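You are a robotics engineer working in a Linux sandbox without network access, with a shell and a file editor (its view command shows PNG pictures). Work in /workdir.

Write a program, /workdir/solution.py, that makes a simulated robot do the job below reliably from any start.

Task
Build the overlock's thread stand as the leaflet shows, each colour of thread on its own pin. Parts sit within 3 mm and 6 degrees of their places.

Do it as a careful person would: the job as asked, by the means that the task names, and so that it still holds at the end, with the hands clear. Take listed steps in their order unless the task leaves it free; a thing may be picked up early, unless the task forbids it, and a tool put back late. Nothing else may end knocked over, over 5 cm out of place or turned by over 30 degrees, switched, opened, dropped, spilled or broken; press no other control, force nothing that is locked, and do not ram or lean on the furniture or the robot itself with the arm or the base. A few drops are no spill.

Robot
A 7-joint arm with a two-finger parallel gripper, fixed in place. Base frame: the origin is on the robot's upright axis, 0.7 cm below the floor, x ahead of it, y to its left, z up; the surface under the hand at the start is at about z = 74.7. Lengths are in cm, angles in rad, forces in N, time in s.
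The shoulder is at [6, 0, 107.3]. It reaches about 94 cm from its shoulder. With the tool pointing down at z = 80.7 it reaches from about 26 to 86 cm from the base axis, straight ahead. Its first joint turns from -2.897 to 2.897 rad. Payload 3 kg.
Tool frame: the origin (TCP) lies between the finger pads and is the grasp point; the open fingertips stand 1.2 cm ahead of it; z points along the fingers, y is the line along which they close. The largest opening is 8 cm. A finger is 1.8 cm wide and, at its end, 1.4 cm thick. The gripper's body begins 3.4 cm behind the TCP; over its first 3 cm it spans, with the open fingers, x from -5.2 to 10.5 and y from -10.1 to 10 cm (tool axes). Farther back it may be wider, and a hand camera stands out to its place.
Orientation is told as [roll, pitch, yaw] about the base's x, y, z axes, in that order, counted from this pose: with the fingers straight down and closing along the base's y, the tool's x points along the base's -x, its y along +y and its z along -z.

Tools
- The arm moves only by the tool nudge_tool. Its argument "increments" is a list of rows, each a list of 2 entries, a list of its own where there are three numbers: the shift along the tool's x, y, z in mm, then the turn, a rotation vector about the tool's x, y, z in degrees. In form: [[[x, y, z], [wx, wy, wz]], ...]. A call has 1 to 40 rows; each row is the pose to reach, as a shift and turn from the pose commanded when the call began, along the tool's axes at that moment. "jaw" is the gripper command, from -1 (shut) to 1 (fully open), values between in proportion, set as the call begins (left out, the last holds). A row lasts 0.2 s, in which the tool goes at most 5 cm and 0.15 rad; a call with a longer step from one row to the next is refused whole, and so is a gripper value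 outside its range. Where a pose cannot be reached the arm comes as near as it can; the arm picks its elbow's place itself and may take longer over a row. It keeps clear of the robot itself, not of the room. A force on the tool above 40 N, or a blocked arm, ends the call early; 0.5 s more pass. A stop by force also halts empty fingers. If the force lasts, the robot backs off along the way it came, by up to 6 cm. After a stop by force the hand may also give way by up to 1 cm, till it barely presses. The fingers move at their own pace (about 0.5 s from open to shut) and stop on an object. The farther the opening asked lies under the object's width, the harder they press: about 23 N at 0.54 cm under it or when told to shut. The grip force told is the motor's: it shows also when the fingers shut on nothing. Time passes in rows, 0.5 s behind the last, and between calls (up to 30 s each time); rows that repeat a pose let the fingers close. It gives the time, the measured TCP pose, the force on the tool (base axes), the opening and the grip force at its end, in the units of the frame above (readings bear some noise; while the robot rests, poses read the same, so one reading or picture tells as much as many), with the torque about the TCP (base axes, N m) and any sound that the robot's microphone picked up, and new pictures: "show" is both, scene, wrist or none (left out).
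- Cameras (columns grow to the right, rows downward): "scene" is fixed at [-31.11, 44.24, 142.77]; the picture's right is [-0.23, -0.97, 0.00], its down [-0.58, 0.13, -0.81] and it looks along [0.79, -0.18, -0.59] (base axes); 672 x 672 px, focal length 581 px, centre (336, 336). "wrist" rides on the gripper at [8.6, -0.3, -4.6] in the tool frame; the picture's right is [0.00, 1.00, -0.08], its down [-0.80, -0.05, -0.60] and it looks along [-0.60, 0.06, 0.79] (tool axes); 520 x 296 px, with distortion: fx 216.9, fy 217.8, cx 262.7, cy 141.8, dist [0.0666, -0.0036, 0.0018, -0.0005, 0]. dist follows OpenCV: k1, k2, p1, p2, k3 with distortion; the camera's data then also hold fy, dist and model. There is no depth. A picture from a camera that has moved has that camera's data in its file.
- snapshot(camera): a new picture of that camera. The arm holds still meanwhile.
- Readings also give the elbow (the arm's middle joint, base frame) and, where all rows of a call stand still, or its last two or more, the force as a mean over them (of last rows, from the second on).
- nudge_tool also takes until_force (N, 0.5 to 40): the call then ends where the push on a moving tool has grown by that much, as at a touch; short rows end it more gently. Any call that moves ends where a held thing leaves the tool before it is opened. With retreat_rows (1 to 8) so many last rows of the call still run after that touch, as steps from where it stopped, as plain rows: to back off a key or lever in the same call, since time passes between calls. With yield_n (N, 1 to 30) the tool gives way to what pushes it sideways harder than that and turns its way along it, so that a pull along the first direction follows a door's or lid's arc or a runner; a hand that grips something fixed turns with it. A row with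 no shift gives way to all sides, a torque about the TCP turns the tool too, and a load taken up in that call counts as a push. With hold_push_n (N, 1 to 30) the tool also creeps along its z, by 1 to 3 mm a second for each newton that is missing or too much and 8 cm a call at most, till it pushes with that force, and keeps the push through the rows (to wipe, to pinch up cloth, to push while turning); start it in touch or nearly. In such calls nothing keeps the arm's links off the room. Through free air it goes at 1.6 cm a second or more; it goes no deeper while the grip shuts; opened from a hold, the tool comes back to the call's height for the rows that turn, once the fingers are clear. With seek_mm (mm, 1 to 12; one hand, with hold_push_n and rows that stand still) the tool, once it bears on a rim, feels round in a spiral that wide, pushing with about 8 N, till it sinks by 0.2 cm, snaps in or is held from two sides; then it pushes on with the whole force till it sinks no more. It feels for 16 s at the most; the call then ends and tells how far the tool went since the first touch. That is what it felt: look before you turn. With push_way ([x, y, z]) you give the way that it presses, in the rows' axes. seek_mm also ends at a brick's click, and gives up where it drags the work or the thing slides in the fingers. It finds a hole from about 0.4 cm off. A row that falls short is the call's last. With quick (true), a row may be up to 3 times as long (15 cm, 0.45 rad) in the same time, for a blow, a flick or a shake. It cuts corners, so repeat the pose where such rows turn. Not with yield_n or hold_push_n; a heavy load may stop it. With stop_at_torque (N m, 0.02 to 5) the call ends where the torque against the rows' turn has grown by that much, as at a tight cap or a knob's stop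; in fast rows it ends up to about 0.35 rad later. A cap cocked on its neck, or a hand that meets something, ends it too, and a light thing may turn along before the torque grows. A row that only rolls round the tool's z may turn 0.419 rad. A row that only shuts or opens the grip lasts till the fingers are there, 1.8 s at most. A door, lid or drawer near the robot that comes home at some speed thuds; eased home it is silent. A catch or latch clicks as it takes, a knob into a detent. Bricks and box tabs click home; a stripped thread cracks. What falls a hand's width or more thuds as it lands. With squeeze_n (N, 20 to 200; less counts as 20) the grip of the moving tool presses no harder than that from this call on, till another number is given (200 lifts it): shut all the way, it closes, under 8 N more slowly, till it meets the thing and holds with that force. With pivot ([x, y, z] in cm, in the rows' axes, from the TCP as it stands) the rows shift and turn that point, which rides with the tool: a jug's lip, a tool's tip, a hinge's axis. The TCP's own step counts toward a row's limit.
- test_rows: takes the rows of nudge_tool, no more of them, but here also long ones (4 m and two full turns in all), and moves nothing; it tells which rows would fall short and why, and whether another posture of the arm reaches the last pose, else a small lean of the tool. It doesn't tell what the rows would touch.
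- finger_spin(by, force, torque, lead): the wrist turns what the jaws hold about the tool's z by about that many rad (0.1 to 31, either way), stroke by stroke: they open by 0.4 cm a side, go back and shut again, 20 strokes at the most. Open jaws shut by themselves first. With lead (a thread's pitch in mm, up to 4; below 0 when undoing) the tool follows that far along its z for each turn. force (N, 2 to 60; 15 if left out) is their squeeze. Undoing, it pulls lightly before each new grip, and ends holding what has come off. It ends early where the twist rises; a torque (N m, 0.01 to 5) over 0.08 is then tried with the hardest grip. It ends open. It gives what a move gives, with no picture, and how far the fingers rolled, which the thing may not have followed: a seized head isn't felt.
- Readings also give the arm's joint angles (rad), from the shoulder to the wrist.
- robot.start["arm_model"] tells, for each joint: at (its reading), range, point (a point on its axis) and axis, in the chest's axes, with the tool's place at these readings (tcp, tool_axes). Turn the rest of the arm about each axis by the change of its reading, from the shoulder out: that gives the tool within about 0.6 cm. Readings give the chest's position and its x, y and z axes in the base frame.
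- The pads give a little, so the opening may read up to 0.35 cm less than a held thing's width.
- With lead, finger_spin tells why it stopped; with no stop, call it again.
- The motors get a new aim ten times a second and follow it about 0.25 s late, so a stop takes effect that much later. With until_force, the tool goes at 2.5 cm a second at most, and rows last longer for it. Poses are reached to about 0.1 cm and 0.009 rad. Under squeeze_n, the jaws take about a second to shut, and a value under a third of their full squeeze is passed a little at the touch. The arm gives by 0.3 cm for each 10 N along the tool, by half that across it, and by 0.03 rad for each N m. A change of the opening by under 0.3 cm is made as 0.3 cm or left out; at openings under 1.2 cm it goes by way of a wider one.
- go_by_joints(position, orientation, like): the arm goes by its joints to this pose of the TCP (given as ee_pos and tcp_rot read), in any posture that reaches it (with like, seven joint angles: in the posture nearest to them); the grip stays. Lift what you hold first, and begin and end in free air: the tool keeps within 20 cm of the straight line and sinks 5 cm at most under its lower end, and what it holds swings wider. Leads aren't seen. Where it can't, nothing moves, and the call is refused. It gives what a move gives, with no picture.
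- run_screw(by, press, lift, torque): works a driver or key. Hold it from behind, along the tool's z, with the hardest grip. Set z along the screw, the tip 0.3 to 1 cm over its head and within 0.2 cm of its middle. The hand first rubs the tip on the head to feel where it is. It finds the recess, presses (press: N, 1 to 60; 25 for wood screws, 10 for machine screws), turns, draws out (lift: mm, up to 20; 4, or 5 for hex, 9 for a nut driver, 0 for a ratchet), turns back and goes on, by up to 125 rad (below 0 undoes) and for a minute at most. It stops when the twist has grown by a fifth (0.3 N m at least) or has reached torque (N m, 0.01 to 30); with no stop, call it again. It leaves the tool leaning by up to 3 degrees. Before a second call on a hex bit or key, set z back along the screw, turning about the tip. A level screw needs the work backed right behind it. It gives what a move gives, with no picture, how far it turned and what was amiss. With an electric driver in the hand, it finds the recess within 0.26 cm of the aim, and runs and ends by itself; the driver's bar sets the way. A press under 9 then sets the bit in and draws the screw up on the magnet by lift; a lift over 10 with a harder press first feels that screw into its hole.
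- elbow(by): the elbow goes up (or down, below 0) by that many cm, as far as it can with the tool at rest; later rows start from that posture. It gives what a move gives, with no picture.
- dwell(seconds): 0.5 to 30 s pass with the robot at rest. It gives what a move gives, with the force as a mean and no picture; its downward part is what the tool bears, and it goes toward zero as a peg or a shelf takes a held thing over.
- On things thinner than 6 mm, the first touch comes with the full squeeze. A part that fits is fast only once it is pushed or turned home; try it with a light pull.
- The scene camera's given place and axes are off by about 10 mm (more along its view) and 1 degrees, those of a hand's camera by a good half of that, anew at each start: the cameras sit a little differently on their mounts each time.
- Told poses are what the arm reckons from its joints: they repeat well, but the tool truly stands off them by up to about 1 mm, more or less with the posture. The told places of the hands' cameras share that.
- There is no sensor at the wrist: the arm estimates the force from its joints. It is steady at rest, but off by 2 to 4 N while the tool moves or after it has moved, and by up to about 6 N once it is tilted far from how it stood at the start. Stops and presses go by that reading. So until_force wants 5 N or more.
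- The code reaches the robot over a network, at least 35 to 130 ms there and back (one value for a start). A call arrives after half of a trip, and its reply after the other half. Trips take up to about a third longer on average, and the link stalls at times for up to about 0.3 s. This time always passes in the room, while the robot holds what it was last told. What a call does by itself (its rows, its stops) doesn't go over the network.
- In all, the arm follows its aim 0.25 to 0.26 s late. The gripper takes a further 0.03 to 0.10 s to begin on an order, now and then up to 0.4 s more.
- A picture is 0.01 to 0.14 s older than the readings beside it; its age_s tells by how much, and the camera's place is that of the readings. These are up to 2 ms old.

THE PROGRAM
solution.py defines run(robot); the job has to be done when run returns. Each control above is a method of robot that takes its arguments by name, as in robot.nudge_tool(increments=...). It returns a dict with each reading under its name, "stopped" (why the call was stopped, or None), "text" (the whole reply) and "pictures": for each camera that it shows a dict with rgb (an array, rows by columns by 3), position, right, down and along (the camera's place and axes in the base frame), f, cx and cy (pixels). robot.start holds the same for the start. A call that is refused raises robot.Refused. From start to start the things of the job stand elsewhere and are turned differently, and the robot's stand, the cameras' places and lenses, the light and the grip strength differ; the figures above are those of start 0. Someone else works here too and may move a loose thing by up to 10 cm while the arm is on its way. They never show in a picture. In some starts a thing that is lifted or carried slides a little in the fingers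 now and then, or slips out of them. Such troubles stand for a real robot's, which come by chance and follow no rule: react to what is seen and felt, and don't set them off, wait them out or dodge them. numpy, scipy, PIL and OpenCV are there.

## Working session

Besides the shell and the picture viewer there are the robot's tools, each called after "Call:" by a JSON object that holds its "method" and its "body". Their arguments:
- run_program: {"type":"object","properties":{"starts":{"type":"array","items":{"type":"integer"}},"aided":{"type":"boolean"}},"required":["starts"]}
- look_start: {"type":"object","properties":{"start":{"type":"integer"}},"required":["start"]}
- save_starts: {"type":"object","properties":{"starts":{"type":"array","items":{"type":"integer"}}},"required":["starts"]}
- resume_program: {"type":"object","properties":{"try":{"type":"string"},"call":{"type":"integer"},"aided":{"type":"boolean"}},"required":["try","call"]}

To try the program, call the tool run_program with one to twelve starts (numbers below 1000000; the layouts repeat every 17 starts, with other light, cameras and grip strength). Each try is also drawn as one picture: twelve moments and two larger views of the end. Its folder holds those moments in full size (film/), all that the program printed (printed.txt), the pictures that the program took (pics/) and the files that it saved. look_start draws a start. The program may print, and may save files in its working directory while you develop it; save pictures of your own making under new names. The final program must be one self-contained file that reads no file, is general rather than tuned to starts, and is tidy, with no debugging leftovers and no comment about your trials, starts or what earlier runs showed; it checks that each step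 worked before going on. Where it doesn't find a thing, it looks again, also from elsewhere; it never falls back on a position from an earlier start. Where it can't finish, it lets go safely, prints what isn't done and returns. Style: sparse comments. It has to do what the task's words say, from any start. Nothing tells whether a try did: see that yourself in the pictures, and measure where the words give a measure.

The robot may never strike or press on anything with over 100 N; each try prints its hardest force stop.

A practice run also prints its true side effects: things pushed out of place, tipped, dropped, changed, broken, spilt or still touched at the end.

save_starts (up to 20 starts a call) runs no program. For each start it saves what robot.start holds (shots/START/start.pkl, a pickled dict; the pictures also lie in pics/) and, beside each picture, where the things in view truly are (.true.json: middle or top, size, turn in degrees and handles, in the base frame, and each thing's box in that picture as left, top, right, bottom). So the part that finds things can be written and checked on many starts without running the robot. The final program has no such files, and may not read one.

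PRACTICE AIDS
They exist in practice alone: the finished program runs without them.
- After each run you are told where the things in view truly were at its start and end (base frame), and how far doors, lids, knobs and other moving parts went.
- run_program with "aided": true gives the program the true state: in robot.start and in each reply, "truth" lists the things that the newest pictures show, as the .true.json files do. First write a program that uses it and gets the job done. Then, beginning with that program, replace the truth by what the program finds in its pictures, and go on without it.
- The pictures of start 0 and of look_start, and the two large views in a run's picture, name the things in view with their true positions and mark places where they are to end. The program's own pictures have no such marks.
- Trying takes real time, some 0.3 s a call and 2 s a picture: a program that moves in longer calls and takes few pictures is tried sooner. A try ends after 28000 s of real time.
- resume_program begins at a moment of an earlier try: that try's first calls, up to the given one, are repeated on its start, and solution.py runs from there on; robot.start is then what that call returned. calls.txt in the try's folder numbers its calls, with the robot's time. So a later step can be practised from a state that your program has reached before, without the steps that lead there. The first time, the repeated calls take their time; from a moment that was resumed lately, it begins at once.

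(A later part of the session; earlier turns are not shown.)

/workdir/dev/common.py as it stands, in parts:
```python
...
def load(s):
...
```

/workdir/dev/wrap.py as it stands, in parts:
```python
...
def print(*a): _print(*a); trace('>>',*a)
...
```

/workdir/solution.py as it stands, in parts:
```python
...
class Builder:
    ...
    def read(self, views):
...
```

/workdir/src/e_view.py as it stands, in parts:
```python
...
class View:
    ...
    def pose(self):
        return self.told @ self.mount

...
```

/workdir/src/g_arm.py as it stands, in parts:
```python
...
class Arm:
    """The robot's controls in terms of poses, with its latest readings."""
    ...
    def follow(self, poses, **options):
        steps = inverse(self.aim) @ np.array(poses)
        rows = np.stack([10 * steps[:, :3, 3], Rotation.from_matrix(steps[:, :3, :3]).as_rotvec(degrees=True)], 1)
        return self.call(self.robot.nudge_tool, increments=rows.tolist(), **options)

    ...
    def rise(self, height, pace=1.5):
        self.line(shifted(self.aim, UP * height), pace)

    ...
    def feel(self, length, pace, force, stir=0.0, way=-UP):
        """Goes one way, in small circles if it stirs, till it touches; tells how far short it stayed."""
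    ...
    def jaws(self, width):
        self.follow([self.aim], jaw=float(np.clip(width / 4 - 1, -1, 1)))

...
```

```bash
cd /workdir; ls runs/028_start165 runs/028_start165/film; ls runs/028_start165/pics | wc -l; ls runs/028_start165/pics | sed -n '1,6p;$p'; sed -n '380,470p' runs/028_start165/calls.txt | cut -c1-200
```

```text
runs/028_start165:
calls.txt
film
film.png
pics
printed.txt
solution.py

runs/028_start165/film:
00_0s.png
01_206s.png
02_491s.png
03_1141s.png
04_2142s.png
05_2921s.png
06_3983s.png
07_4896s.png
08_6672s.png
09_9086s.png
10_10069s.png
11_11241s.png
2374
000_scene.json
000_scene.png
000_wrist.json
000_wrist.png
006_wrist.json
006_wrist.png
999_wrist.png
380 713.1 s nudge_tool
381 714.5 s nudge_tool
382 715.8 s nudge_tool
383 717.0 s nudge_tool
384 719.2 s nudge_tool
385 720.0 s nudge_tool
386 721.3 s nudge_tool
387 722.3 s nudge_tool
388 723.9 s nudge_tool
389 724.7 s nudge_tool
390 725.8 s nudge_tool
391 728.8 s go_by_joints
392 731.8 s go_by_joints
393 739.8 s nudge_tool
394 740.6 s nudge_tool
395 741.4 s nudge_tool
396 742.2 s nudge_tool
397 746.2 s nudge_tool
398 747.8 s nudge_tool
399 750.1 s nudge_tool
400 752.2 s nudge_tool
401 755.2 s go_by_joints
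402 758.2 s go_by_joints
403 759.6 s nudge_tool
404 760.4 s nudge_tool
405 762.6 s nudge_tool
406 763.4 s nudge_tool
407 766.3 s nudge_tool
408 769.7 s nudge_tool
409 775.1 s nudge_tool
410 776.5 s nudge_tool
411 778.0 s nudge_tool
412 779.0 s nudge_tool
413 779.8 s nudge_tool
414 782.8 s nudge_tool
415 786.2 s nudge_tool
416 791.6 s nudge_tool
417 793.0 s nudge_tool
418 795.0 s nudge_tool
419 796.0 s nudge_tool
420 797.8 s nudge_tool
421 798.6 s nudge_tool
422 800.3 s nudge_tool
423 801.3 s nudge_tool
424 802.1 s go_by_joints
425 803.4 s nudge_tool
426 804.2 s nudge_tool
427 806.5 s nudge_tool
428 807.3 s nudge_tool
429 810.2 s nudge_tool
430 813.6 s nudge_tool
431 819.0 s nudge_tool
432 820.2 s nudge_tool
433 822.4 s nudge_tool
434 823.4 s nudge_tool
435 825.6 s nudge_tool
436 826.4 s nudge_tool
437 828.7 s nudge_tool
438 829.8 s nudge_tool
439 830.6 s go_by_joints
440 831.9 s nudge_tool
441 832.7 s nudge_tool
442 834.9 s nudge_tool
443 835.7 s nudge_tool
444 838.6 s nudge_tool
445 842.0 s nudge_tool
446 847.4 s nudge_tool
447 848.6 s nudge_tool
448 850.8 s nudge_tool
449 851.9 s nudge_tool
450 854.1 s nudge_tool
451 854.9 s nudge_tool
452 857.2 s nudge_tool
453 858.2 s nudge_tool
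454 859.0 s go_by_joints
455 860.3 s nudge_tool
456 861.1 s nudge_tool
457 863.4 s nudge_tool
458 864.2 s nudge_tool
459 867.1 s nudge_tool
460 870.5 s nudge_tool
461 875.9 s nudge_tool
462 877.1 s nudge_tool
463 879.5 s nudge_tool
464 880.5 s nudge_tool
465 882.7 s nudge_tool
466 883.5 s nudge_tool
467 885.8 s nudge_tool
468 886.9 s nudge_tool
469 887.7 s go_by_joints
470 889.0 s nudge_tool
```

View /workdir/runs/028_start165/film.png

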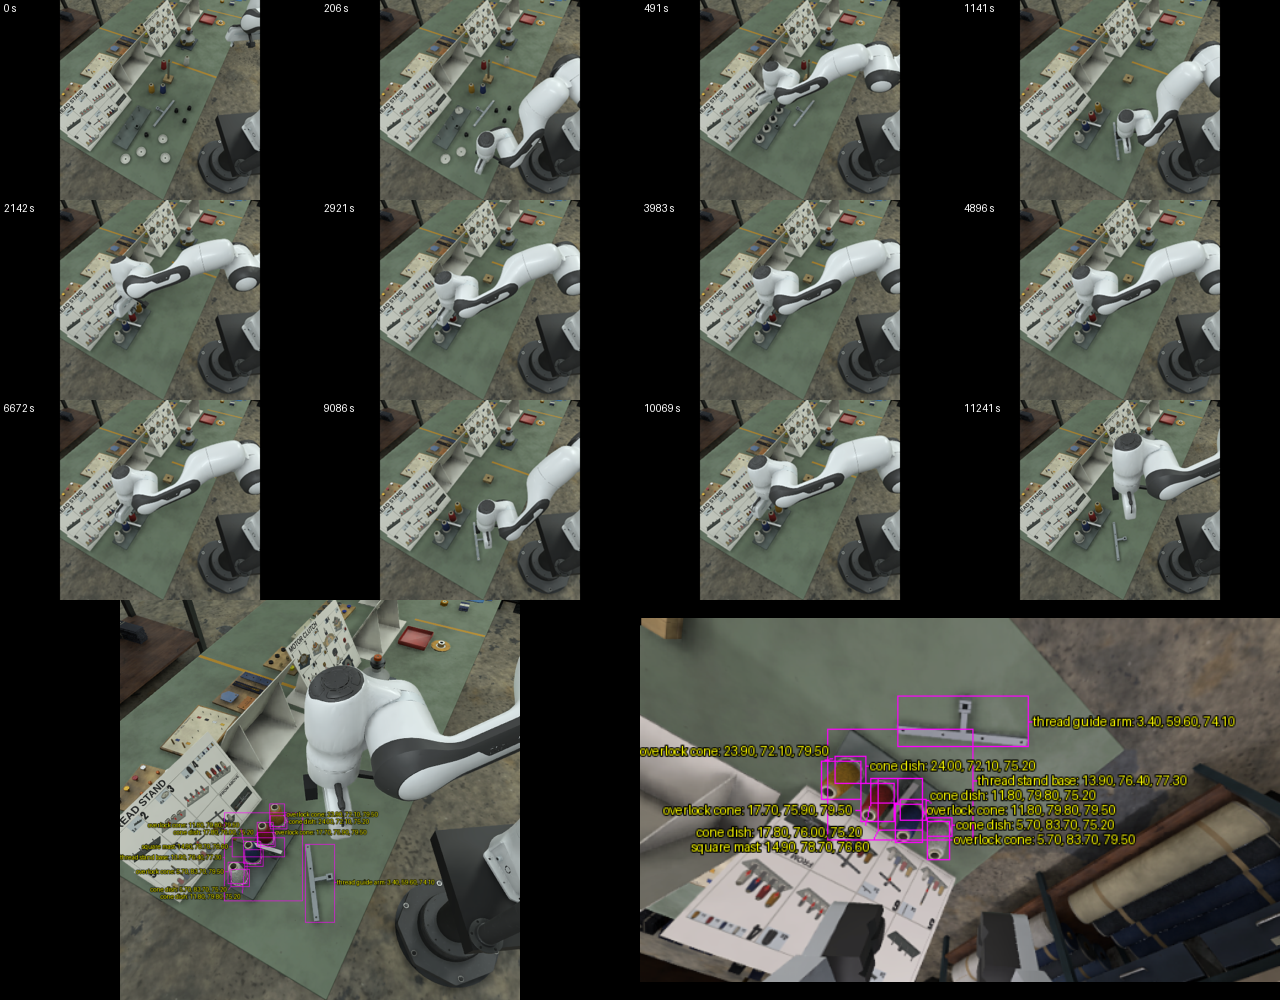

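```bash
cd /workdir && ls runs/028_start165/pics | grep png | sed 's/_wrist.png//' | sort -n | awk '$1>=345 && $1<=430' | tr '\n' ' '; echo; sed -n '350,392p' runs/028_start165/calls.txt | tr '\n' ';'; cat dev/sheet.py; cat dev/wrap.py; cat dev/build.sh; cat dev/replay.py
```

```text
352 354 359 363 366 374 377 381 385 390 399 401 405 409 413 421 423 
350 647.9 s nudge_tool;351 649.8 s nudge_tool;352 652.4 s go_by_joints;353 659.2 s nudge_tool;354 660.0 s nudge_tool;355 662.4 s nudge_tool;356 663.2 s nudge_tool;357 665.8 s nudge_tool;358 668.0 s nudge_tool;359 669.2 s nudge_tool;360 670.0 s nudge_tool;361 671.1 s nudge_tool;362 672.1 s nudge_tool;363 674.0 s nudge_tool;364 674.8 s nudge_tool;365 677.6 s go_by_joints;366 678.6 s nudge_tool;367 679.4 s nudge_tool;368 680.2 s nudge_tool;369 684.2 s nudge_tool;370 685.2 s nudge_tool;371 687.6 s nudge_tool;372 689.1 s nudge_tool;373 691.7 s go_by_joints;374 697.5 s nudge_tool;375 698.3 s nudge_tool;376 700.6 s nudge_tool;377 701.4 s nudge_tool;378 704.3 s nudge_tool;379 707.7 s nudge_tool;380 713.1 s nudge_tool;381 714.5 s nudge_tool;382 715.8 s nudge_tool;383 717.0 s nudge_tool;384 719.2 s nudge_tool;385 720.0 s nudge_tool;386 721.3 s nudge_tool;387 722.3 s nudge_tool;388 723.9 s nudge_tool;389 724.7 s nudge_tool;390 725.8 s nudge_tool;391 728.8 s go_by_joints;392 731.8 s go_by_joints;import sys,cv2,numpy as np,os
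def sheet(ims,out,cols=3,names=None):
    h=max(i.shape[0] for i in ims); w=max(i.shape[1] for i in ims)
    rows=(len(ims)+cols-1)//cols
    S=np.zeros((rows*h,cols*w,3),np.uint8)
    for k,i in enumerate(ims):
        y,x=k//cols*h,k%cols*w
        S[y:y+i.shape[0],x:x+i.shape[1]]=i
        if names: cv2.putText(S,str(names[k]),(x+4,y+16),0,.55,(0,255,255),1,cv2.LINE_AA)
    cv2.imwrite(out,S)
if __name__=='__main__':
    cols=int(sys.argv[1]); f=float(sys.argv[2]); fs=sys.argv[3:]
    sheet([cv2.resize(cv2.imread(x),None,fx=f,fy=f,interpolation=cv2.INTER_CUBIC if f>1 else cv2.INTER_AREA) for x in fs],'/workdir/pics/s.png',cols,[os.path.basename(x)[:-4] for x in fs])


import pickle as _pickle, time as _time, traceback as _tb
np.set_printoptions(precision=2,suppress=True,linewidth=200)
_run=run; _LOG=[]; _OUT=[None]; _TRUTH=[[]]
_NAMES={'base':'thread stand base','dish':'cone dish','adapter':'cone adapter','cone':'overlock cone','mast':'square mast','guide arm':'thread guide arm',"mast's block":'mast block'}
def trace(*a,check=None):
    s=' '.join(map(str,a))
    if check is not None:
        c=[t for t in _TRUTH[0] if t['name']==_NAMES[check.shape.name]]
        if c:
            m=check.world((check.shape.cloud.max(0)+check.shape.cloud.min(0))/2); t=min(c,key=lambda t:np.linalg.norm(t['centre']-m))
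            s+=f" | err {m-t['centre']} tilt {np.degrees(np.arccos(min(1,check.pose[2,2]))):.1f}/{t['tilt']}"
            if check.shape.turns<24: s+=f" yaw {wrap(np.degrees(yaw_of(check.pose))-t['yaw'],360/check.shape.turns):.1f}"
    _print(len(_LOG),s,file=_OUT[0],flush=True)
_print=print
def print(*a): _print(*a); trace('>>',*a)
class _Proxy:
    def __init__(s,r): s._r=r; s.start=r.start; s.Refused=r.Refused
    def __getattr__(s,n):
        def f(**k):
            try: o=getattr(s._r,n)(**k)
            except s.Refused as e: _LOG.append((n,k,str(e))); trace('REFUSED',n,e); raise
            _LOG.append((n,k,o))
            if o.get('pictures') and 'truth' in o: _TRUTH[0]=o['truth']
            if o.get('stopped') and 'as was asked' not in o['stopped']: trace('STOP',o['stopped'][:150])
            for l in o['text'].split('\n'):
                if 'sound' in l or 'hear' in l: trace('SOUND',l[:150])
            return o
        return f
def run(robot):
    _OUT[0]=open('log.txt','w'); t=_time.time(); c=_time.process_time()
    try: _run(_Proxy(robot))
    except Exception: trace(_tb.format_exc()); raise
    finally:
        trace('real',round(_time.time()-t),'cpu',round(_time.process_time()-c))
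        if type(robot).__name__!='Replayed': _pickle.dump((robot.start,_LOG),open('log.pkl','wb'))
        _pickle.dump(_STATES,open('states.pkl','wb'))


_STATES={}
_SHAPES={s.name:s for s in (BASE,DISH,ADAPTER,CONE,MAST,GUIDE,BLOCK,LEAFLET)}
def _snap(b):
    if b.bench is None: return None
    P=b.bench.parts+b.lost
    return dict(mount=b.arm.mount.copy(),aim=b.arm.aim.copy(),camera=b.arm.camera,sight=b.arm.sight,parts=[(p.shape.name,p.pose.copy(),p.scale,p.colour,p in b.mounted,p in b.lost) for p in P],
        held=P.index(b.held) if b.held else None,hold=b.hold,first_hold=b.first_hold,width=b.width,hue=b.bench.hue,centre=b.bench.centre,spots=b.bench.spots,threads=getattr(b,'threads',None))
_look=Builder.look
def _looked(b):
    try: return _look(b)
    finally: _STATES[len(_LOG)]=_snap(b)
Builder.look=_looked
#!/bin/bash
# build.sh [extra files]: dev build
cd /workdir; cat src/*.py "$@" > solution.py; python -m py_compile solution.py; wc -l solution.py
# replay.py RUN [stop_call]: runs solution.py on the logged replies
import sys,pickle,os,numpy as np
class End(BaseException): pass
class Replayed:
    replay=1
    class Refused(Exception): pass
    def __init__(s,run,stop=10**9): s.start,s.log=pickle.load(open(f'/workdir/runs/{run}/log.pkl','rb')); s.i=0; s.stop=stop
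    def __getattr__(s,n):
        def f(**k):
            if s.i>=min(len(s.log),s.stop): raise End('end of log')
            m,kk,o=s.log[s.i]; s.i+=1
            if m!=n or set(kk)!=set(k): raise End(f'diverged at {s.i}: {n} {list(k)} vs {m} {list(kk)}')
            if isinstance(o,str): raise s.Refused(o)
            return o
        return f
if __name__=='__main__':
    os.makedirs('/tmp/rp',exist_ok=True); os.chdir('/tmp/rp'); g={}
    exec(compile(open('/workdir/solution.py').read(),'/workdir/solution.py','exec'),g)
    try: g['run'](Replayed(sys.argv[1],*map(int,sys.argv[2:])))
    except End as e: print(e)
```

```bash
cd /workdir && python dev/sheet.py 3 1 $(for i in 366 374 377 381 385 390 399 401 405; do echo runs/028_start165/pics/${i}_wrist.png; done)
```

```text
(no output)
```

View /workdir/pics/s.png

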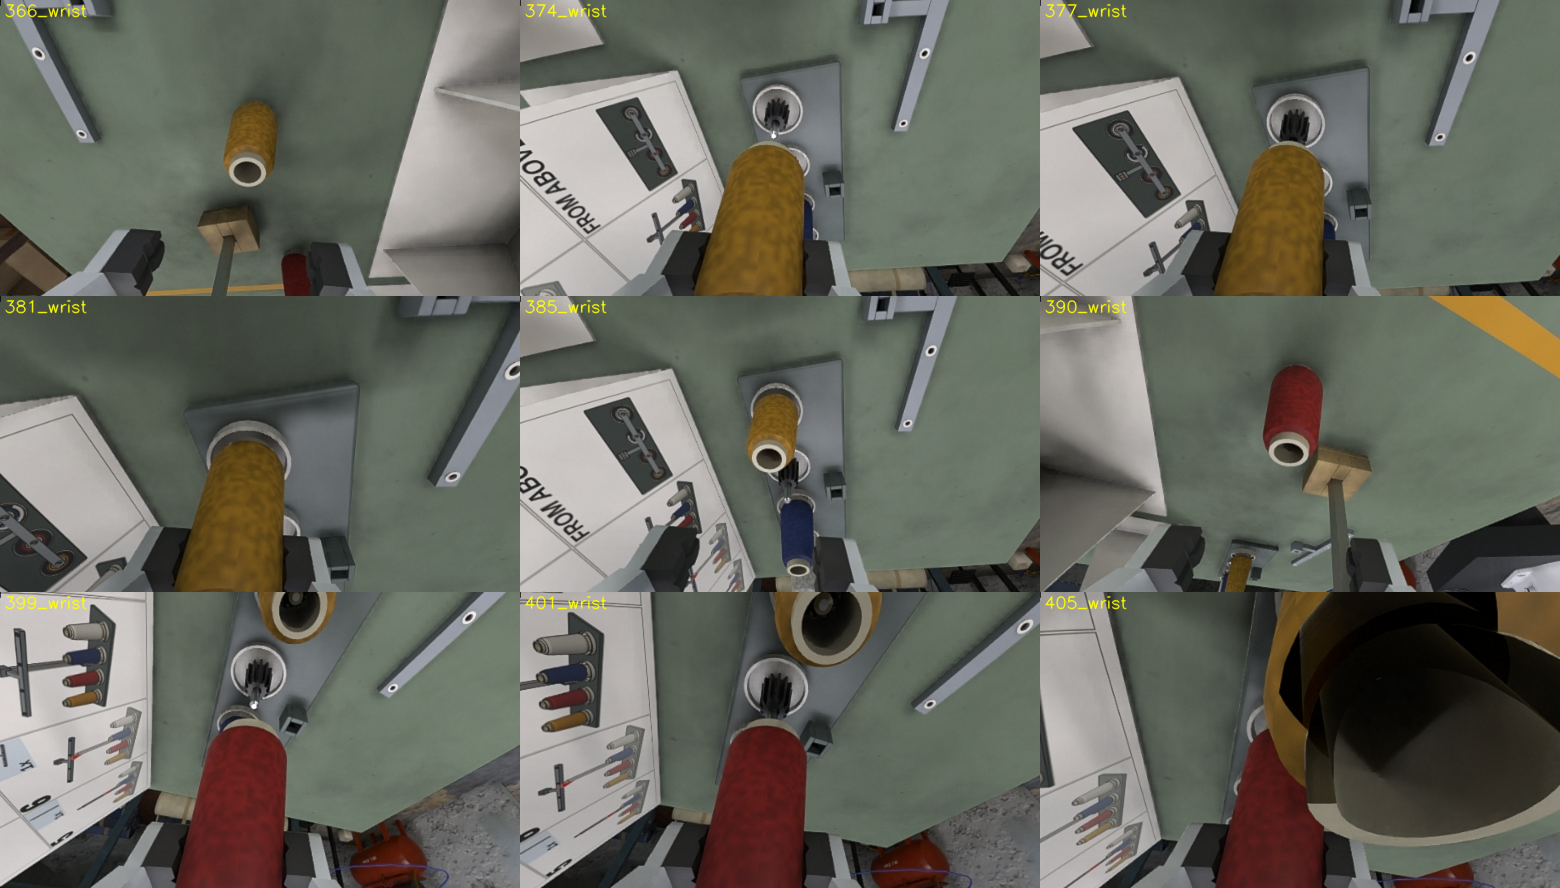

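```bash
cd /workdir && L=$(ls runs/028_start165/pics | grep wrist.png | sed 's/_wrist.png//' | sort -n | awk '$1>=409' | head -12); echo $L; python dev/sheet.py 3 1 $(for i in $L; do echo runs/028_start165/pics/${i}_wrist.png; done)
```

```text
409 413 421 423 432 436 442 452 454 461 470 475
```

View /workdir/pics/s.png

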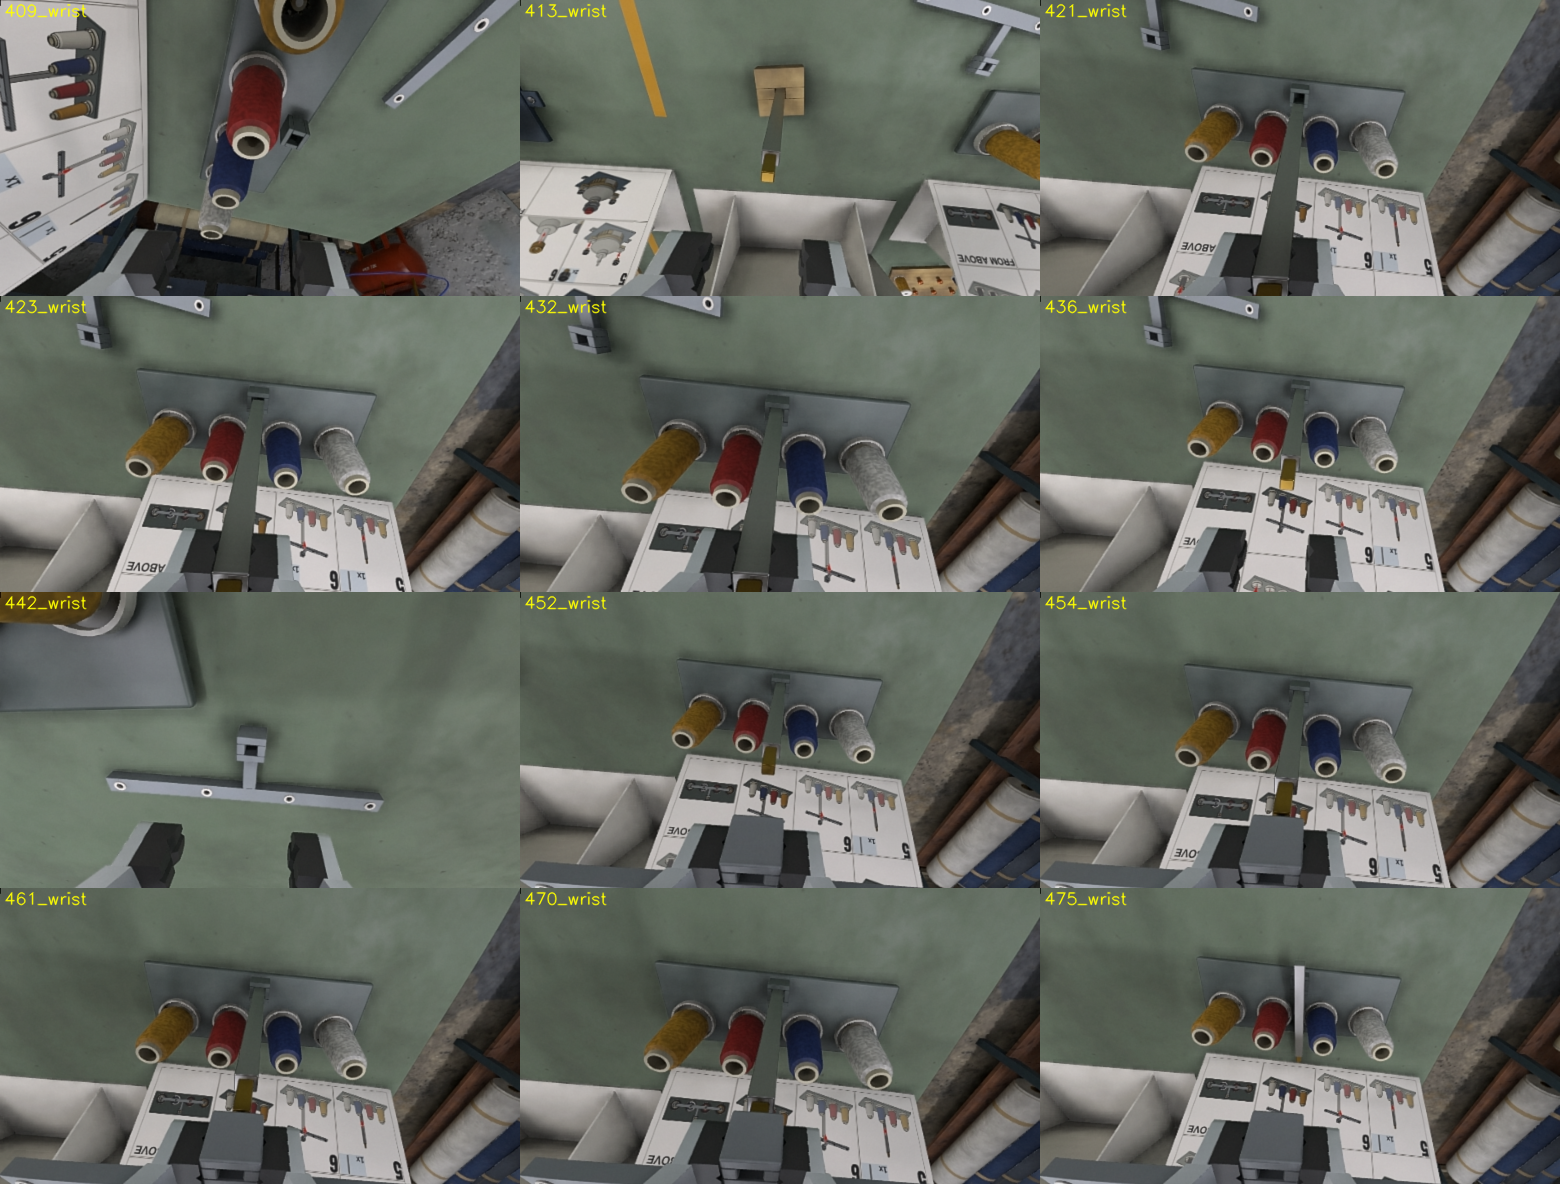

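```bash
cd /workdir && cat src/g_arm.py && for i in 436 452 454 461 470 475; do python -c "
import json;j=json.load(open('runs/028_start165/pics/${i}_wrist.json'));print($i,{k:j[k] for k in j if k in('position','along','time','age_s')})"; done
```

```text
# ---------------------------------------------------------------- moving

HAND_DOWN = np.diag([-1.0, 1, -1, 1])
BUMP = 18


class Arm:
    """The robot's controls in terms of poses, with its latest readings."""

    def __init__(self, robot):
        self.robot, self.chain, self.mount = robot, Chain(robot.start), np.eye(4)
        self.note(robot.start)
        self.aim, self.bumps = self.pose, 0
        picture = robot.start["pictures"]["wrist"]
        self.camera = carry(inverse(self.pose), picture["position"])
        self.sight = np.array(picture["along"]) @ self.pose[:3, :3]

    def note(self, reply):
        self.pose = rigid(reply["ee_pos"], Rotation.from_euler("xyz", reply["tcp_rot"]).as_rotvec()) @ HAND_DOWN
        self.q, self.opening = np.array(reply["joint angles"]), reply["gripper_width"]
        self.force, self.stopped = np.array(reply["wrist_force"]), reply.get("stopped")
        return reply

    def call(self, control, **arguments):
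        try:
            return self.note(control(**arguments))
        except self.robot.Refused as refusal:
            raise Trouble(f"a move was refused ({refusal})") from refusal

    def follow(self, poses, **options):
        steps = inverse(self.aim) @ np.array(poses)
        rows = np.stack([10 * steps[:, :3, 3], Rotation.from_matrix(steps[:, :3, :3]).as_rotvec(degrees=True)], 1)
        return self.call(self.robot.nudge_tool, increments=rows.tolist(), **options)

    def arrive(self, goal):
        if self.stopped or distance(self.pose, goal) > 1.0 or angle_between(self.pose, goal) > 0.15:
            self.aim = self.pose
            self.bumps += bool(self.stopped) and "left the tool" not in self.stopped
            raise Trouble("the arm was held up")
        self.aim = goal

    def steps(self, goal, pace):
        count = min(40, int(max(distance(self.aim, goal) / pace, angle_between(self.aim, goal) / 0.08)) + 1)
        return [blend(self.aim, goal, (i + 1) / count) for i in range(count)]

    def line(self, goal, pace=1.5):
        """Goes straight to the goal, by at most `pace` a row; on a way down it is ready to stop at a touch."""
        self.path(self.steps(goal, pace), **({"until_force": BUMP} if goal[2, 3] < self.aim[2, 3] - 1 else {}))

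    def rise(self, height, pace=1.5):
        self.line(shifted(self.aim, UP * height), pace)

    def path(self, poses, **options):
        self.follow(poses, **options)
        self.arrive(poses[-1])

    def feel(self, length, pace, force, stir=0.0, way=-UP):
        """Goes one way, in small circles if it stirs, till it touches; tells how far short it stayed."""
        goal, opening = shifted(self.aim, way * length), self.opening
        poses = np.array(self.steps(goal, pace))
        poses[:-1, :3, 3] += np.resize(circle(stir, 0, count=6), (len(poses) - 1, 3))
        self.follow(poses, until_force=force)
        shorts = (poses - self.pose)[:, :3, 3] @ way
        reached = abs(shorts).argmin()
        self.aim = shifted(poses[reached], -way * shorts[reached]) if self.stopped else goal
        if self.opening < opening / 2 - 0.1:
            raise Trouble("the grip was lost")
        return shorts[-1]

    def swing(self, q):
        count = int(np.abs((q - self.q) * [1, 1, 1, 1, 0.6, 0.6, 0.3]).max() / 0.9) + 1
        postures = np.linspace(self.q, q, count + 1)[1:]
        for posture, pose in zip(postures, self.chain.forward(postures)[0]):
            angles = Rotation.from_matrix((pose @ HAND_DOWN)[:3, :3]).as_euler("xyz")
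            try:
                self.call(self.robot.go_by_joints, position=pose[:3, 3].tolist(), orientation=angles.tolist(),
                          like=posture.tolist())
            except Trouble:
                self.creep(posture)
            self.arrive(pose)

    def creep(self, q):
        """Goes the joints' way to a posture by rows, ready to stop at a touch."""
        for poses in np.split(self.chain.forward(np.linspace(self.q, q, 81)[1:])[0], 2):
            self.path(poses, until_force=BUMP)

    def jaws(self, width):
        self.follow([self.aim], jaw=float(np.clip(width / 4 - 1, -1, 1)))

    def look(self):
        picture = self.follow([self.aim], show="wrist")["pictures"]["wrist"]
        return View(picture, self.mount, self.pose, self.opening)
436 {'position': [6.81, 66.14, 103.33], 'along': [0.2388, 0.4644, -0.8528], 'age_s': 0.033}
452 {'position': [6.72, 66.11, 104.27], 'along': [0.2434, 0.4665, -0.8503], 'age_s': 0.042}
454 {'position': [6.7, 66.06, 100.88], 'along': [0.2436, 0.4667, -0.8502], 'age_s': 0.043}
461 {'position': [6.75, 66.07, 100.89], 'along': [0.2424, 0.4643, -0.8519], 'age_s': 0.04}
470 {'position': [6.65, 66.09, 99.13], 'along': [0.2476, 0.4728, -0.8457], 'age_s': 0.048}
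475 {'position': [6.61, 66.03, 104.34], 'along': [0.241, 0.4642, -0.8523], 'age_s': 0.051}
```

```bash
cd /workdir && cat src/h_plan.py
```

```text
# ---------------------------------------------------------------- planning

# Boxes round the hand in the tool's axes: the low corner, the high corner and the margin to keep.
HAND = [((-2.6, -10.3, -10), (2.6, 10.3, -3.4), 0.4), ((-5.3, -2.4, -8.5), (-2.5, 2.4, -3.4), 0.5),
        ((2.5, -2, -10), (9, 2, -6), 0.6), ((-4.5, -9.5, -16), (4.5, 10, -10), 0.8),
        ((-5.3, -5.3, -27), (5.3, 5.3, -12), 0.8)]
FOREARM = ((-7, -12, -7), (7, 12, 40), 1.0)
TILTS = np.radians([0, 12, -12, 22, -20, 33, -33, 45, -45, 56, -52, 68, -68, 75, 86, -86, 105, -116, 136, -140])
HOVER = 8.0

Stop = collections.namedtuple("Stop", "cost pose q")
Grasp = collections.namedtuple("Grasp", "cost part seat grip opening stop")


class Seat:
    """A place on a carrier, or on the table if there is none.

    A part enters it from `depth` above and may be left to slide the last stretch. `square` is half
    the width of a square joint, counted below zero where the part brings the hole."""

    def __init__(self, carrier, place, depth=0.0, slide=0.0, square=0.0):
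        scale = carrier.scale if carrier else 1
        self.carrier, self.place = carrier, shifted(place, place[:3, 3] * (scale - 1))
        self.depth, self.slide, self.square = depth * scale, slide, square * scale

    @property
    def pose(self):
        return self.carrier.pose @ self.place if self.carrier else self.place

    def tipped(self, pose, way, angle):
        """A pose that is tipped over the corner of the joint's mouth that lies this way."""
        corner = self.pose[:3, 3] + UP * self.depth + way * abs(self.square) * np.sqrt(2)
        return rigid(corner, np.cross(UP, way) * angle) @ shifted(pose, -corner)


def behind(part, way, outward):
    """Poses of the shut fingers just behind a part, for a push one way, each with a cost."""
    middle, side = part.middle(), np.cross(UP, way)
    cloud, headings = part.cloud() - middle, np.arctan2(way[1], way[0]) + np.arange(12) * np.pi / 6
    turns = [tool_pose((0, 0, 0), heading, tilt) for heading in headings[::3] for tilt in TILTS[1:9]]
    turns += [rigid(turn=np.cross(outward, UP) * lean) @ tool_pose((0, 0, 0), heading)
              for heading in headings for lean in (0, 0.2, 0.4, 0.6)]
    for share, level in itertools.product((0, -0.5, 0.5, -0.85, 0.85), (0.25, 0.45, 0.7)):
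        aside = share * (cloud @ side).max()
        lane = cloud[abs(cloud @ side - aside) < 1.8]
        height = lane[:, 2].min() + level * min(np.ptp(lane[:, 2]), 5)
        for turn in turns:
            tips, slant = carry(turn, oblong(1.8, 3.0, 1.2)), turn[:3, 2] @ way / turn[2, 2]
            back = (lane @ way - max(slant, 0) * (lane[:, 2] - height)).min() - (tips @ way).max() - 0.7
            point = middle + aside * side + back * way + (height - tips[:, 2].min()) * UP
            yield shifted(turn, point), 10 * abs(share) + 5 * level


class Room:
    """Tells how much room the arm has among some things on the table."""

    def __init__(self, arm, table):
        self.chain, self.table, self.clouds = arm.chain, table, []
        self.camera = (arm.camera + (-1.3, -1.7, -3), arm.camera + (2.3, 1.7, 1.1), 0.6)

    def plus(self, *parts):
        fuller = copy.copy(self)
        fuller.clouds = self.clouds + [np.float32(part.cloud()) for part in parts]
        return fuller

    def boxes(self, opening):
        half = opening / 2
        boxes = HAND + [self.camera]
        for thick, z0, z1, margin in ((1.5, -1.0, 1.2, 0.15), (2.9, -3.4, -1.0, 0.3)):
            boxes += [((-0.9, y, z0), (0.9, y + thick, z1), margin) for y in (half, -half - thick)]
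        return boxes

    def forearms(self, q):
        _, points, axes = self.chain.forward(q)
        frames = np.tile(np.eye(4), (len(q), 1, 1))
        frames[:, :3] = np.stack([np.cross(axes[:, 4], axes[:, 5]), axes[:, 5], -axes[:, 4], points[:, 5]], -1)
        return frames

    def slack(self, frames, boxes):
        """For each frame, how far its boxes stay from the table and from each thing, beyond their margins."""
        corners = [np.array(list(itertools.product(*zip(low, high)))) for low, high, _ in boxes]
        corners = np.einsum("nij,bcj->nbci", frames[:, :3, :3], corners) + frames[:, None, None, :3, 3]
        slack = np.full((len(frames), 1 + len(self.clouds)), 8.0)
        slack[:, 0] = (corners[..., 2].min(2) - [margin for *_, margin in boxes]).min(1) - self.table
        least, most = corners.min((0, 1, 2)) - 8, corners.max((0, 1, 2)) + 8
        back = np.float32(inverse(frames))
        for k, cloud in enumerate(self.clouds, 1):
            points = cloud[((cloud > least) & (cloud < most)).all(1)]
            local = back[:, :3, :3] @ points.T + back[:, :3, 3:]
            for low, high, margin in boxes if len(points) else ():
                outside = np.maximum(np.float32(low)[:, None] - local, local - np.float32(high)[:, None])
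                slack[:, k] = np.minimum(slack[:, k], outside.max(1).min(1) - margin)
        return slack

    def rate(self, poses, opening, rise):
        """A posture and a cost for each pose that the tool is to reach from `rise` above it."""
        q, cost = np.zeros((len(poses), 7)), np.full(len(poses), np.inf)
        slack = self.slack(poses, self.boxes(opening))
        free = slack.min(1) >= 0
        if free.any():
            q[free], strain = self.chain.postures(poses[free])
            above, reached = self.chain.solve(q[free], shifted(poses[free], UP * rise))
            slack = np.minimum(slack[free], self.slack(self.forearms(q[free]), [FOREARM]))
            total = (strain + self.chain.strain(above)) / 2 + 1.5 * np.exp(-slack[:, 1:] / 1.2).sum(1)
            total += 3 * (1 + poses[free, 2, 2]) + 30 * poses[free, 2, 1] ** 2
            cost[free] = np.where(reached & (slack.min(1) >= 0), total, np.inf)
        return q, cost

    def route(self, start, goal, boxes):
        """The lowest roomy way between two stops: straight up, across by the joints and straight down.

        Gives the two stops at the top."""
        best, least = None, np.inf
        for height in np.arange(12, 62, 4):
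            tops = [self.lifted(stop, self.table + height, boxes) for stop in (start, goal)]
            if None in tops:
                continue
            count = int(np.abs((tops[1].q - tops[0].q) * [4, 4, 3, 3, 1, 1, 1]).max() / 0.2) + 2
            q = np.linspace(tops[0].q, tops[1].q, count)
            slack = np.min([self.slack(self.chain.forward(q)[0], boxes), self.slack(self.forearms(q), [FOREARM])])
            cost = height / 10 + 20 * np.exp(-slack / 1.2)
            if slack > 1 and cost < least:
                best, least = tops, cost
            if least < height / 10 + 0.4:
                break
        if best is None:
            raise Trouble("there is no clear way")
        return best

    def lifted(self, stop, height, boxes):
        """The stop at a height over another, drawn toward the robot if that is out of reach."""
        inward = unit((self.chain.shoulder - stop.pose[:3, 3]) * [1, 1, 0])
        for pull in (0, 2, 4, 7, 11):
            shift = UP * max(height - stop.pose[2, 3], 0) + inward * pull
            leg = np.array([shifted(stop.pose, shift * share) for share in np.linspace(0, 1, 9)])
            q, reached = self.chain.solve([stop.q], leg[-1:], 12)
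            if reached[0]:
                slack = self.slack(leg, boxes).min(1) if pull else np.zeros(1)
                return Stop(0, leg[-1], q[0]) if slack.min() > min(slack[0], 0.5) - 0.2 else None
        return None

    def landing(self, part, hold, width, seat, bias=0.0):
        """The easiest stop to let go of a part on a seat, held with the tool at `hold` in its axes."""
        opening = min(width + 1.2, 8.0)
        poses = seat.pose @ part.shape.spins @ hold
        short = np.zeros(len(poses))
        while seat.slide:
            slack = self.slack(shifted(poses, short[:, None] * UP), self.boxes(opening)).min(1)
            tight = (slack < 0) & (short < seat.slide)
            if not tight.any():
                break
            short[tight] = np.minimum(short + 0.1 - slack, seat.slide)[tight]
        poses = shifted(poses, short[:, None] * UP)
        q, cost = self.rate(poses, opening, seat.depth + 4)
        cost += 0.3 * short + bias
        return Stop(cost.min(), poses[cost.argmin()], q[cost.argmin()])

    def grasp(self, part, seat=None):
        """The easiest way to take a part, such that it can be set on the seat."""
        best = Grasp(np.inf, part, seat, None, None, None)
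        itself = copy.copy(self)
        itself.table, itself.clouds = -np.inf, [np.float32(part.shape.cloud * part.scale)]
        for grip, tilt in itertools.product(part.shape.grips, TILTS):
            # Fitting takes a firm grip, and a camera that doesn't hang too low to see the stand.
            if seat and seat.carrier and not (grip.firm and tilt > -0.4):
                continue
            width, cost = grip.width * part.scale, grip.cost + 1.5 * abs(tilt)
            if not part.stands():
                cost += 0.1 * ((part.world(grip.point) - part.middle())[:2] ** 2).sum()
            hold = tool_pose(np.array(grip.point) * part.scale, grip.heading, tilt)
            if cost > best.cost or itself.slack(hold[None], HAND + [self.camera]).min() < 0:
                continue
            poses = part.pose @ part.shape.spins @ hold
            lack = 0.08 - self.slack(poses, self.boxes(width)[-4:])
            poses = shifted(poses, UP * np.clip(lack, 0, [0.9] + [0.45] * len(self.clouds)).max(1, keepdims=True))
            for spare in (2.4, 1.0):
                opening = min(width + spare, 8.0)
                q, costs = self.rate(poses, opening, HOVER)
                i = costs.argmin()
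                total = cost + costs[i] + (2.4 - spare)
                if seat and total < best.cost:
                    hold = inverse(part.pose @ part.shape.spins[i]) @ poses[i]
                    total += self.landing(part, hold, width, seat).cost
                if total < best.cost:
                    best = Grasp(total, part, seat, grip, opening, Stop(0, poses[i], q[i]))
                if np.isfinite(costs[i]):
                    break
        return best

    def stroke(self, part, shift):
        """The easiest stop from which the shut fingers can push a part by a shift."""
        outward = unit((part.middle() - self.chain.shoulder) * [1, 1, 0])
        poses, cost = map(np.array, zip(*behind(part, unit(shift), outward)))
        q, first = self.plus(part).rate(poses, 0, HOVER)
        cost += first
        for share in np.linspace(1, 0, 8, endpoint=False):
            left = np.isfinite(cost)
            if left.any():
                cost[left] += self.rate(shifted(poses[left], share * shift), 0, HOVER)[1] / 8
        return Stop(cost.min(), poses[cost.argmin()], q[cost.argmin()])

    def clearings(self, part, spots):
        """Roomy seats for a part on the table, within easy reach; upright ones come first."""
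        things, table = KDTree(np.vstack(self.clouds)[:, :2]), KDTree(spots[:, :2])
        spots = spots[abs(np.linalg.norm((spots - self.chain.shoulder)[:, :2], axis=1) - 56) < 12]
        worth = np.minimum(things.query(spots[:, :2])[0], 16) - 0.06 * np.linalg.norm(spots - part.middle(), axis=1)
        chosen = []
        for _ in range(5):
            chosen.append(spots[worth.argmax()])
            worth[np.linalg.norm(spots - chosen[-1], axis=1) < 9] = -np.inf
        for rest, spot in itertools.product(part.shape.rests, chosen):
            bearing = np.arctan2(*(spot - self.chain.shoulder)[1::-1])
            for turn in (0,) if part.shape.turns > 1 and rest[2, 2] > 0.9 else (-np.pi / 2, np.pi, np.pi / 2):
                pose = part.resting(rest, spot, bearing + turn)
                ground = part.at(pose).cloud()[:, :2]
                if things.query(ground)[0].min() > 2.5 and table.query(ground)[0].max() < 5:
                    yield Seat(None, pose, slide=1.5 * (part.at(pose).middle()[2] < self.table + 3))
```

```bash
cd /workdir && cat > dev/probe.py <<'EOF'


np.set_printoptions(precision=2,suppress=True,linewidth=200)
def trace(*a,**k): pass
def tell(arm,tag):
    r=arm.follow([arm.aim],show="wrist")
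    s=f"{tag}: pos {arm.pose[:3,3]} aim-pos {(arm.aim-arm.pose)[:3,3]} rot {np.array(r['tcp_rot']).round(3).tolist()} F {arm.force} M {r['moment']} w {arm.opening}"
    for t in r.get('truth',[]):
        if t['name'] in('square mast','thread guide arm'): s+=f"\n    {t['name']} {t['centre']} tilt {t['tilt']} yaw {t['yaw']}"
    print(s)
def run(robot):
    print(robot.start['text'][:900])
    for t in robot.start.get('truth',[]):
        if t['name'] in('square mast','thread guide arm','thread stand base'): print({k:v for k,v in t.items() if k!='box'})
    arm=Arm(robot)
    tell(arm,'start')
    for i in range(4):
        arm.rise(0.45,0.5); tell(arm,'up')
EOF
cat src/a_head.py src/b_chain.py src/c_shapes.py src/d_dims.py src/e_view.py src/g_arm.py dev/probe.py > solution.py; python -m py_compile solution.py
```

```text
(no output)
```

Call:
{"method": "resume_program", "body": {"try": "028_start165", "call": 421, "aided": true}}

```text
start 165: the program ran to its end; ended at 806 s after 9 calls; force stops 0; side effects: stand arm is still touched; picture: runs/029_start165/film.png
truly, at the start (base frame, cm): thread stand base middle [13.9, 76.4, 77.3], turned 148.0 degrees; cone dish middle [3.6, 58.4, 73.9], turned -43.0 degrees; cone adapter middle [22.7, 39.0, 75.3], turned -16.0 degrees; overlock cone middle [39.5, 62.9, 77.9], turned 86.0 degrees; cone dish middle [-6.0, 80.3, 73.9], turned 50.0 degrees; cone adapter middle [6.8, 68.0, 75.3], turned 49.0 degrees; overlock cone middle [61.4, 52.1, 77.9], turned 22.0 degrees; cone dish middle [-7.4, 58.1, 73.9], turned 91.0 degrees; cone adapter middle [14.0, 43.7, 75.3], turned 159.0 degrees; overlock cone middle [38.3, 55.0, 77.9], turned 28.0 degrees; cone dish middle [-2.8, 71.5, 73.9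], turned -153.0 degrees; cone adapter middle [21.7, 47.8, 75.3], turned 14.0 degrees; overlock cone middle [63.8, 33.9, 77.9], turned -115.0 degrees; square mast middle [49.5, 49.9, 84.0], turned 55.0 degrees; thread guide arm middle [23.2, 57.8, 74.4], turned -40.0 degrees
truly, at the end (base frame, cm): thread stand base middle [13.9, 76.4, 77.3], turned 148.0 degrees; cone dish middle [24.0, 72.1, 75.2], turned -42.0 degrees; overlock cone middle [23.9, 72.1, 79.5], turned -100.0 degrees; cone dish middle [5.7, 83.7, 75.2], turned 109.0 degrees; overlock cone middle [17.7, 75.9, 79.5], turned 19.0 degrees; cone dish middle [17.8, 76.0, 75.2], turned 89.0 degrees; overlock cone middle [11.8, 79.8, 79.5], turned -140.0 degrees; cone dish middle [11.8, 79.8, 75.2], turned -155.0 degrees; overlock cone middle [5.7, 83.7, 79.5], turned -58.0 degrees; square mast middle [11.9, 73.3, 86.3], turned 58.0 degrees; thread guide arm middle [13.2, 75.4, 95.8], turned 148.0 degrees; leaflet middle [22.3, 96.8, 86.4], turned -35.0 degrees
time: 798.6
ee_pos: [11.84, 73.31, 94.65]
tcp_rot: [-0.002, -0.009, 1.005]
wrist_force: [0.9, 3.6, -2.1]
mean force: [0.37, 2.8, -1.04]
moment: [0.29, -0.34, 0.07]
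gripper_width: 2.0
gripper_force: 42.2
joint angles: [1.48, 0.707, 0.017, 1.351, -0.019, 1.077, 0.497]
elbow: [8.31, 26.69, 125.98]
joints allow a turn about the tool's z of: [1.745, -4.538]
chest position: [0.01, 0.02, 107.31]
chest axes: [[1.0, 0.0, 0.0], [0.0, 1.0, -0.0001], [0.0, 0.0001, 1.0]]
{'name': 'thread stand base', 'centre': [13.9, 76.4, 77.3], 'size': [29.2, 10.5, 7.8], 'yaw': 148.0, 'tilt': 0, 'foot_top_z': [73.5, 81.2]}
{'name': 'square mast', 'centre': [11.9, 73.3, 84.6], 'size': [1.3, 1.3, 19.6], 'yaw': 58.0, 'tilt': 0, 'foot_top_z': [74.8, 94.4]}
{'name': 'thread guide arm', 'centre': [13.2, 75.4, 94.1], 'size': [23.7, 7.1, 1.9], 'yaw': 148.0, 'tilt': 3, 'foot_top_z': [92.9, 95.2]}
start: pos [11.88 73.28 94.65] aim-pos [-0.04  0.03  0.  ] rot [0.0, -0.009, 1.005] F [ 0.5  3.  -2.8] M [0.32, -0.32, 0.02] w 2.0
    square mast [11.9, 73.3, 84.6] tilt 0 yaw 58.0
    thread guide arm [13.3, 75.4, 94.1] tilt 3 yaw 148.0
up: pos [11.91 73.26 95.01] aim-pos [-0.07  0.05  0.09] rot [-0.002, -0.007, 1.005] F [ 0.8  3.1 -1. ] M [0.25, -0.13, -0.2] w 2.0
    square mast [11.9, 73.3, 84.9] tilt 0 yaw 58.0
    thread guide arm [13.3, 75.4, 94.4] tilt 3 yaw 148.0
up: pos [11.86 73.29 95.51] aim-pos [-0.02  0.02  0.04] rot [-0.002, -0.007, 1.005] F [-0.1 -0.5 -1.9] M [0.61, -0.28, -0.06] w 2.0
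    square mast [11.9, 73.3, 85.4] tilt 0 yaw 58.0
    thread guide arm [13.2, 75.4, 94.9] tilt 3 yaw 148.0
up: pos [11.85 73.27 95.86] aim-pos [-0.01  0.04  0.14] rot [-0.002, -0.007, 1.005] F [ 2.2  0.7 -2. ] M [0.44, -0.04, -0.11] w 2.0
    square mast [11.9, 73.3, 85.8] tilt 0 yaw 58.0
    thread guide arm [13.3, 75.4, 95.3] tilt 3 yaw 148.0
up: pos [11.84 73.32 96.39] aim-pos [ 0.   -0.01  0.06] rot [0.0, -0.005, 1.005] F [-0.8  0.   0.1] M [0.57, -0.21, -0.18] w 2.0
    square mast [11.9, 73.3, 86.3] tilt 0 yaw 58.0
    thread guide arm [13.2, 75.4, 95.8] tilt 3 yaw 148.0
```

```bash
cd /workdir && python - <<'EOF'
s=open('dev/probe.py').read()
i=s.index('def run(robot)')
s=s[:i]+'''def run(robot):
    arm=Arm(robot)
    tell(arm,'start')
    print(arm.feel(1.2,0.12,14),arm.stopped); tell(arm,'14N')
    print(arm.feel(arm.aim[2,3]-93.4,0.06,14,0.12),arm.stopped); tell(arm,'14N stir')
    print(arm.feel(arm.aim[2,3]-93.0,0.12,25),arm.stopped); tell(arm,'25N')
    arm.jaws(3.2); tell(arm,'open')
'''
open('dev/probe.py','w').write(s)
EOF
cat > dev/probe.sh <<'EOF'
cd /workdir; cat src/a_head.py src/b_chain.py src/c_shapes.py src/d_dims.py src/e_view.py src/g_arm.py dev/probe.py > solution.py; python -m py_compile solution.py
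EOF
bash dev/probe.sh
```

```text
(no output)
```

Call:
{"method": "resume_program", "body": {"try": "028_start165", "call": 421, "aided": true}}

```text
start 165: the program ran to its end; ended at 814 s after 9 calls; force stops 0; side effects: the hand isn't clear of stand arm; picture: runs/030_start165/film.png
truly, at the start (base frame, cm): thread stand base middle [13.9, 76.4, 77.3], turned 148.0 degrees; cone dish middle [3.6, 58.4, 73.9], turned -43.0 degrees; cone adapter middle [22.7, 39.0, 75.3], turned -16.0 degrees; overlock cone middle [39.5, 62.9, 77.9], turned 86.0 degrees; cone dish middle [-6.0, 80.3, 73.9], turned 50.0 degrees; cone adapter middle [6.8, 68.0, 75.3], turned 49.0 degrees; overlock cone middle [61.4, 52.1, 77.9], turned 22.0 degrees; cone dish middle [-7.4, 58.1, 73.9], turned 91.0 degrees; cone adapter middle [14.0, 43.7, 75.3], turned 159.0 degrees; overlock cone middle [38.3, 55.0, 77.9], turned 28.0 degrees; cone dish middle [-2.8, 71.5, 73.9], turned -153.0 degrees; cone adapter middle [21.7, 47.8, 75.3], turned 14.0 degrees; overlock cone middle [63.8, 33.9, 77.9], turned -115.0 degrees; square mast middle [49.5, 49.9, 84.0], turned 55.0 degrees; thread guide arm middle [23.2, 57.8, 74.4], turned -40.0 degrees
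truly, at the end (base frame, cm): thread stand base middle [13.9, 76.4, 77.3], turned 148.0 degrees; cone dish middle [24.0, 72.1, 75.2], turned -42.0 degrees; overlock cone middle [23.9, 72.1, 79.5], turned -100.0 degrees; cone dish middle [5.7, 83.7, 75.2], turned 109.0 degrees; overlock cone middle [17.7, 75.9, 79.5], turned 19.0 degrees; cone dish middle [17.8, 76.0, 75.2], turned 89.0 degrees; overlock cone middle [11.8, 79.8, 79.5], turned -140.0 degrees; cone dish middle [11.8, 79.8, 75.2], turned -155.0 degrees; overlock cone middle [5.7, 83.7, 79.5], turned -58.0 degrees; square mast middle [12.1, 73.6, 84.6], turned 58.0 degrees; thread guide arm middle [13.6, 75.9, 93.1], turned 148.0 degrees; leaflet middle [22.3, 96.8, 86.4], turned -35.0 degrees
start: pos [11.88 73.28 94.65] aim-pos [-0.04  0.03  0.  ] rot [0.0, -0.009, 1.005] F [ 0.5  3.  -2.7] M [0.32, -0.33, 0.05] w 2.0
    square mast [11.9, 73.3, 84.6] tilt 0 yaw 58.0
    thread guide arm [13.3, 75.4, 94.1] tilt 3 yaw 148.0
1.1499999999999915 stopped in row 10: the force on the tool changed by as much as was asked; the commanded pose now lies on the row's line, as far along as the tool got
14N: pos [11.85 73.31 94.6 ] aim-pos [-0.01  0.    0.  ] rot [-0.002, -0.012, 1.005] F [ 0.1  0.  -1.7] M [0.59, -0.23, 0.05] w 2.0
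    square mast [11.9, 73.3, 84.6] tilt 0 yaw 58.0
    thread guide arm [13.2, 75.5, 94.0] tilt 3 yaw 148.0
1.0499999999999972 stopped in row 19: the force on the tool changed by as much as was asked; the commanded pose now lies on the row's line, as far along as the tool got
14N stir: pos [11.81 73.32 94.45] aim-pos [0.09 0.09 0.  ] rot [0.003, -0.023, 1.005] F [ 0.4  1.  -0.7] M [0.04, 0.07, 0.06] w 2.0
    square mast [11.9, 73.3, 84.6] tilt 0 yaw 58.0
    thread guide arm [13.2, 75.4, 93.9] tilt 3 yaw 148.0
0.7000000000000028 None
25N: pos [11.82 73.48 93.7 ] aim-pos [ 0.08 -0.07 -0.7 ] rot [0.005, -0.031, 1.005] F [-0.3 -1.1 10. ] M [0.25, -0.11, 0.05] w 2.0
    square mast [11.9, 73.4, 84.6] tilt 1 yaw 58.0
    thread guide arm [13.2, 75.6, 93.2] tilt 2 yaw 148.0
open: pos [11.81 73.48 93.72] aim-pos [ 0.09 -0.07 -0.72] rot [0.003, -0.031, 1.005] F [-1.3 -1.3 -0.5] M [0.21, -0.01, 0.0] w 3.2
    square mast [12.1, 73.6, 84.6] tilt 2 yaw 58.0
    thread guide arm [13.6, 75.9, 93.1] tilt 4 yaw 148.0
```

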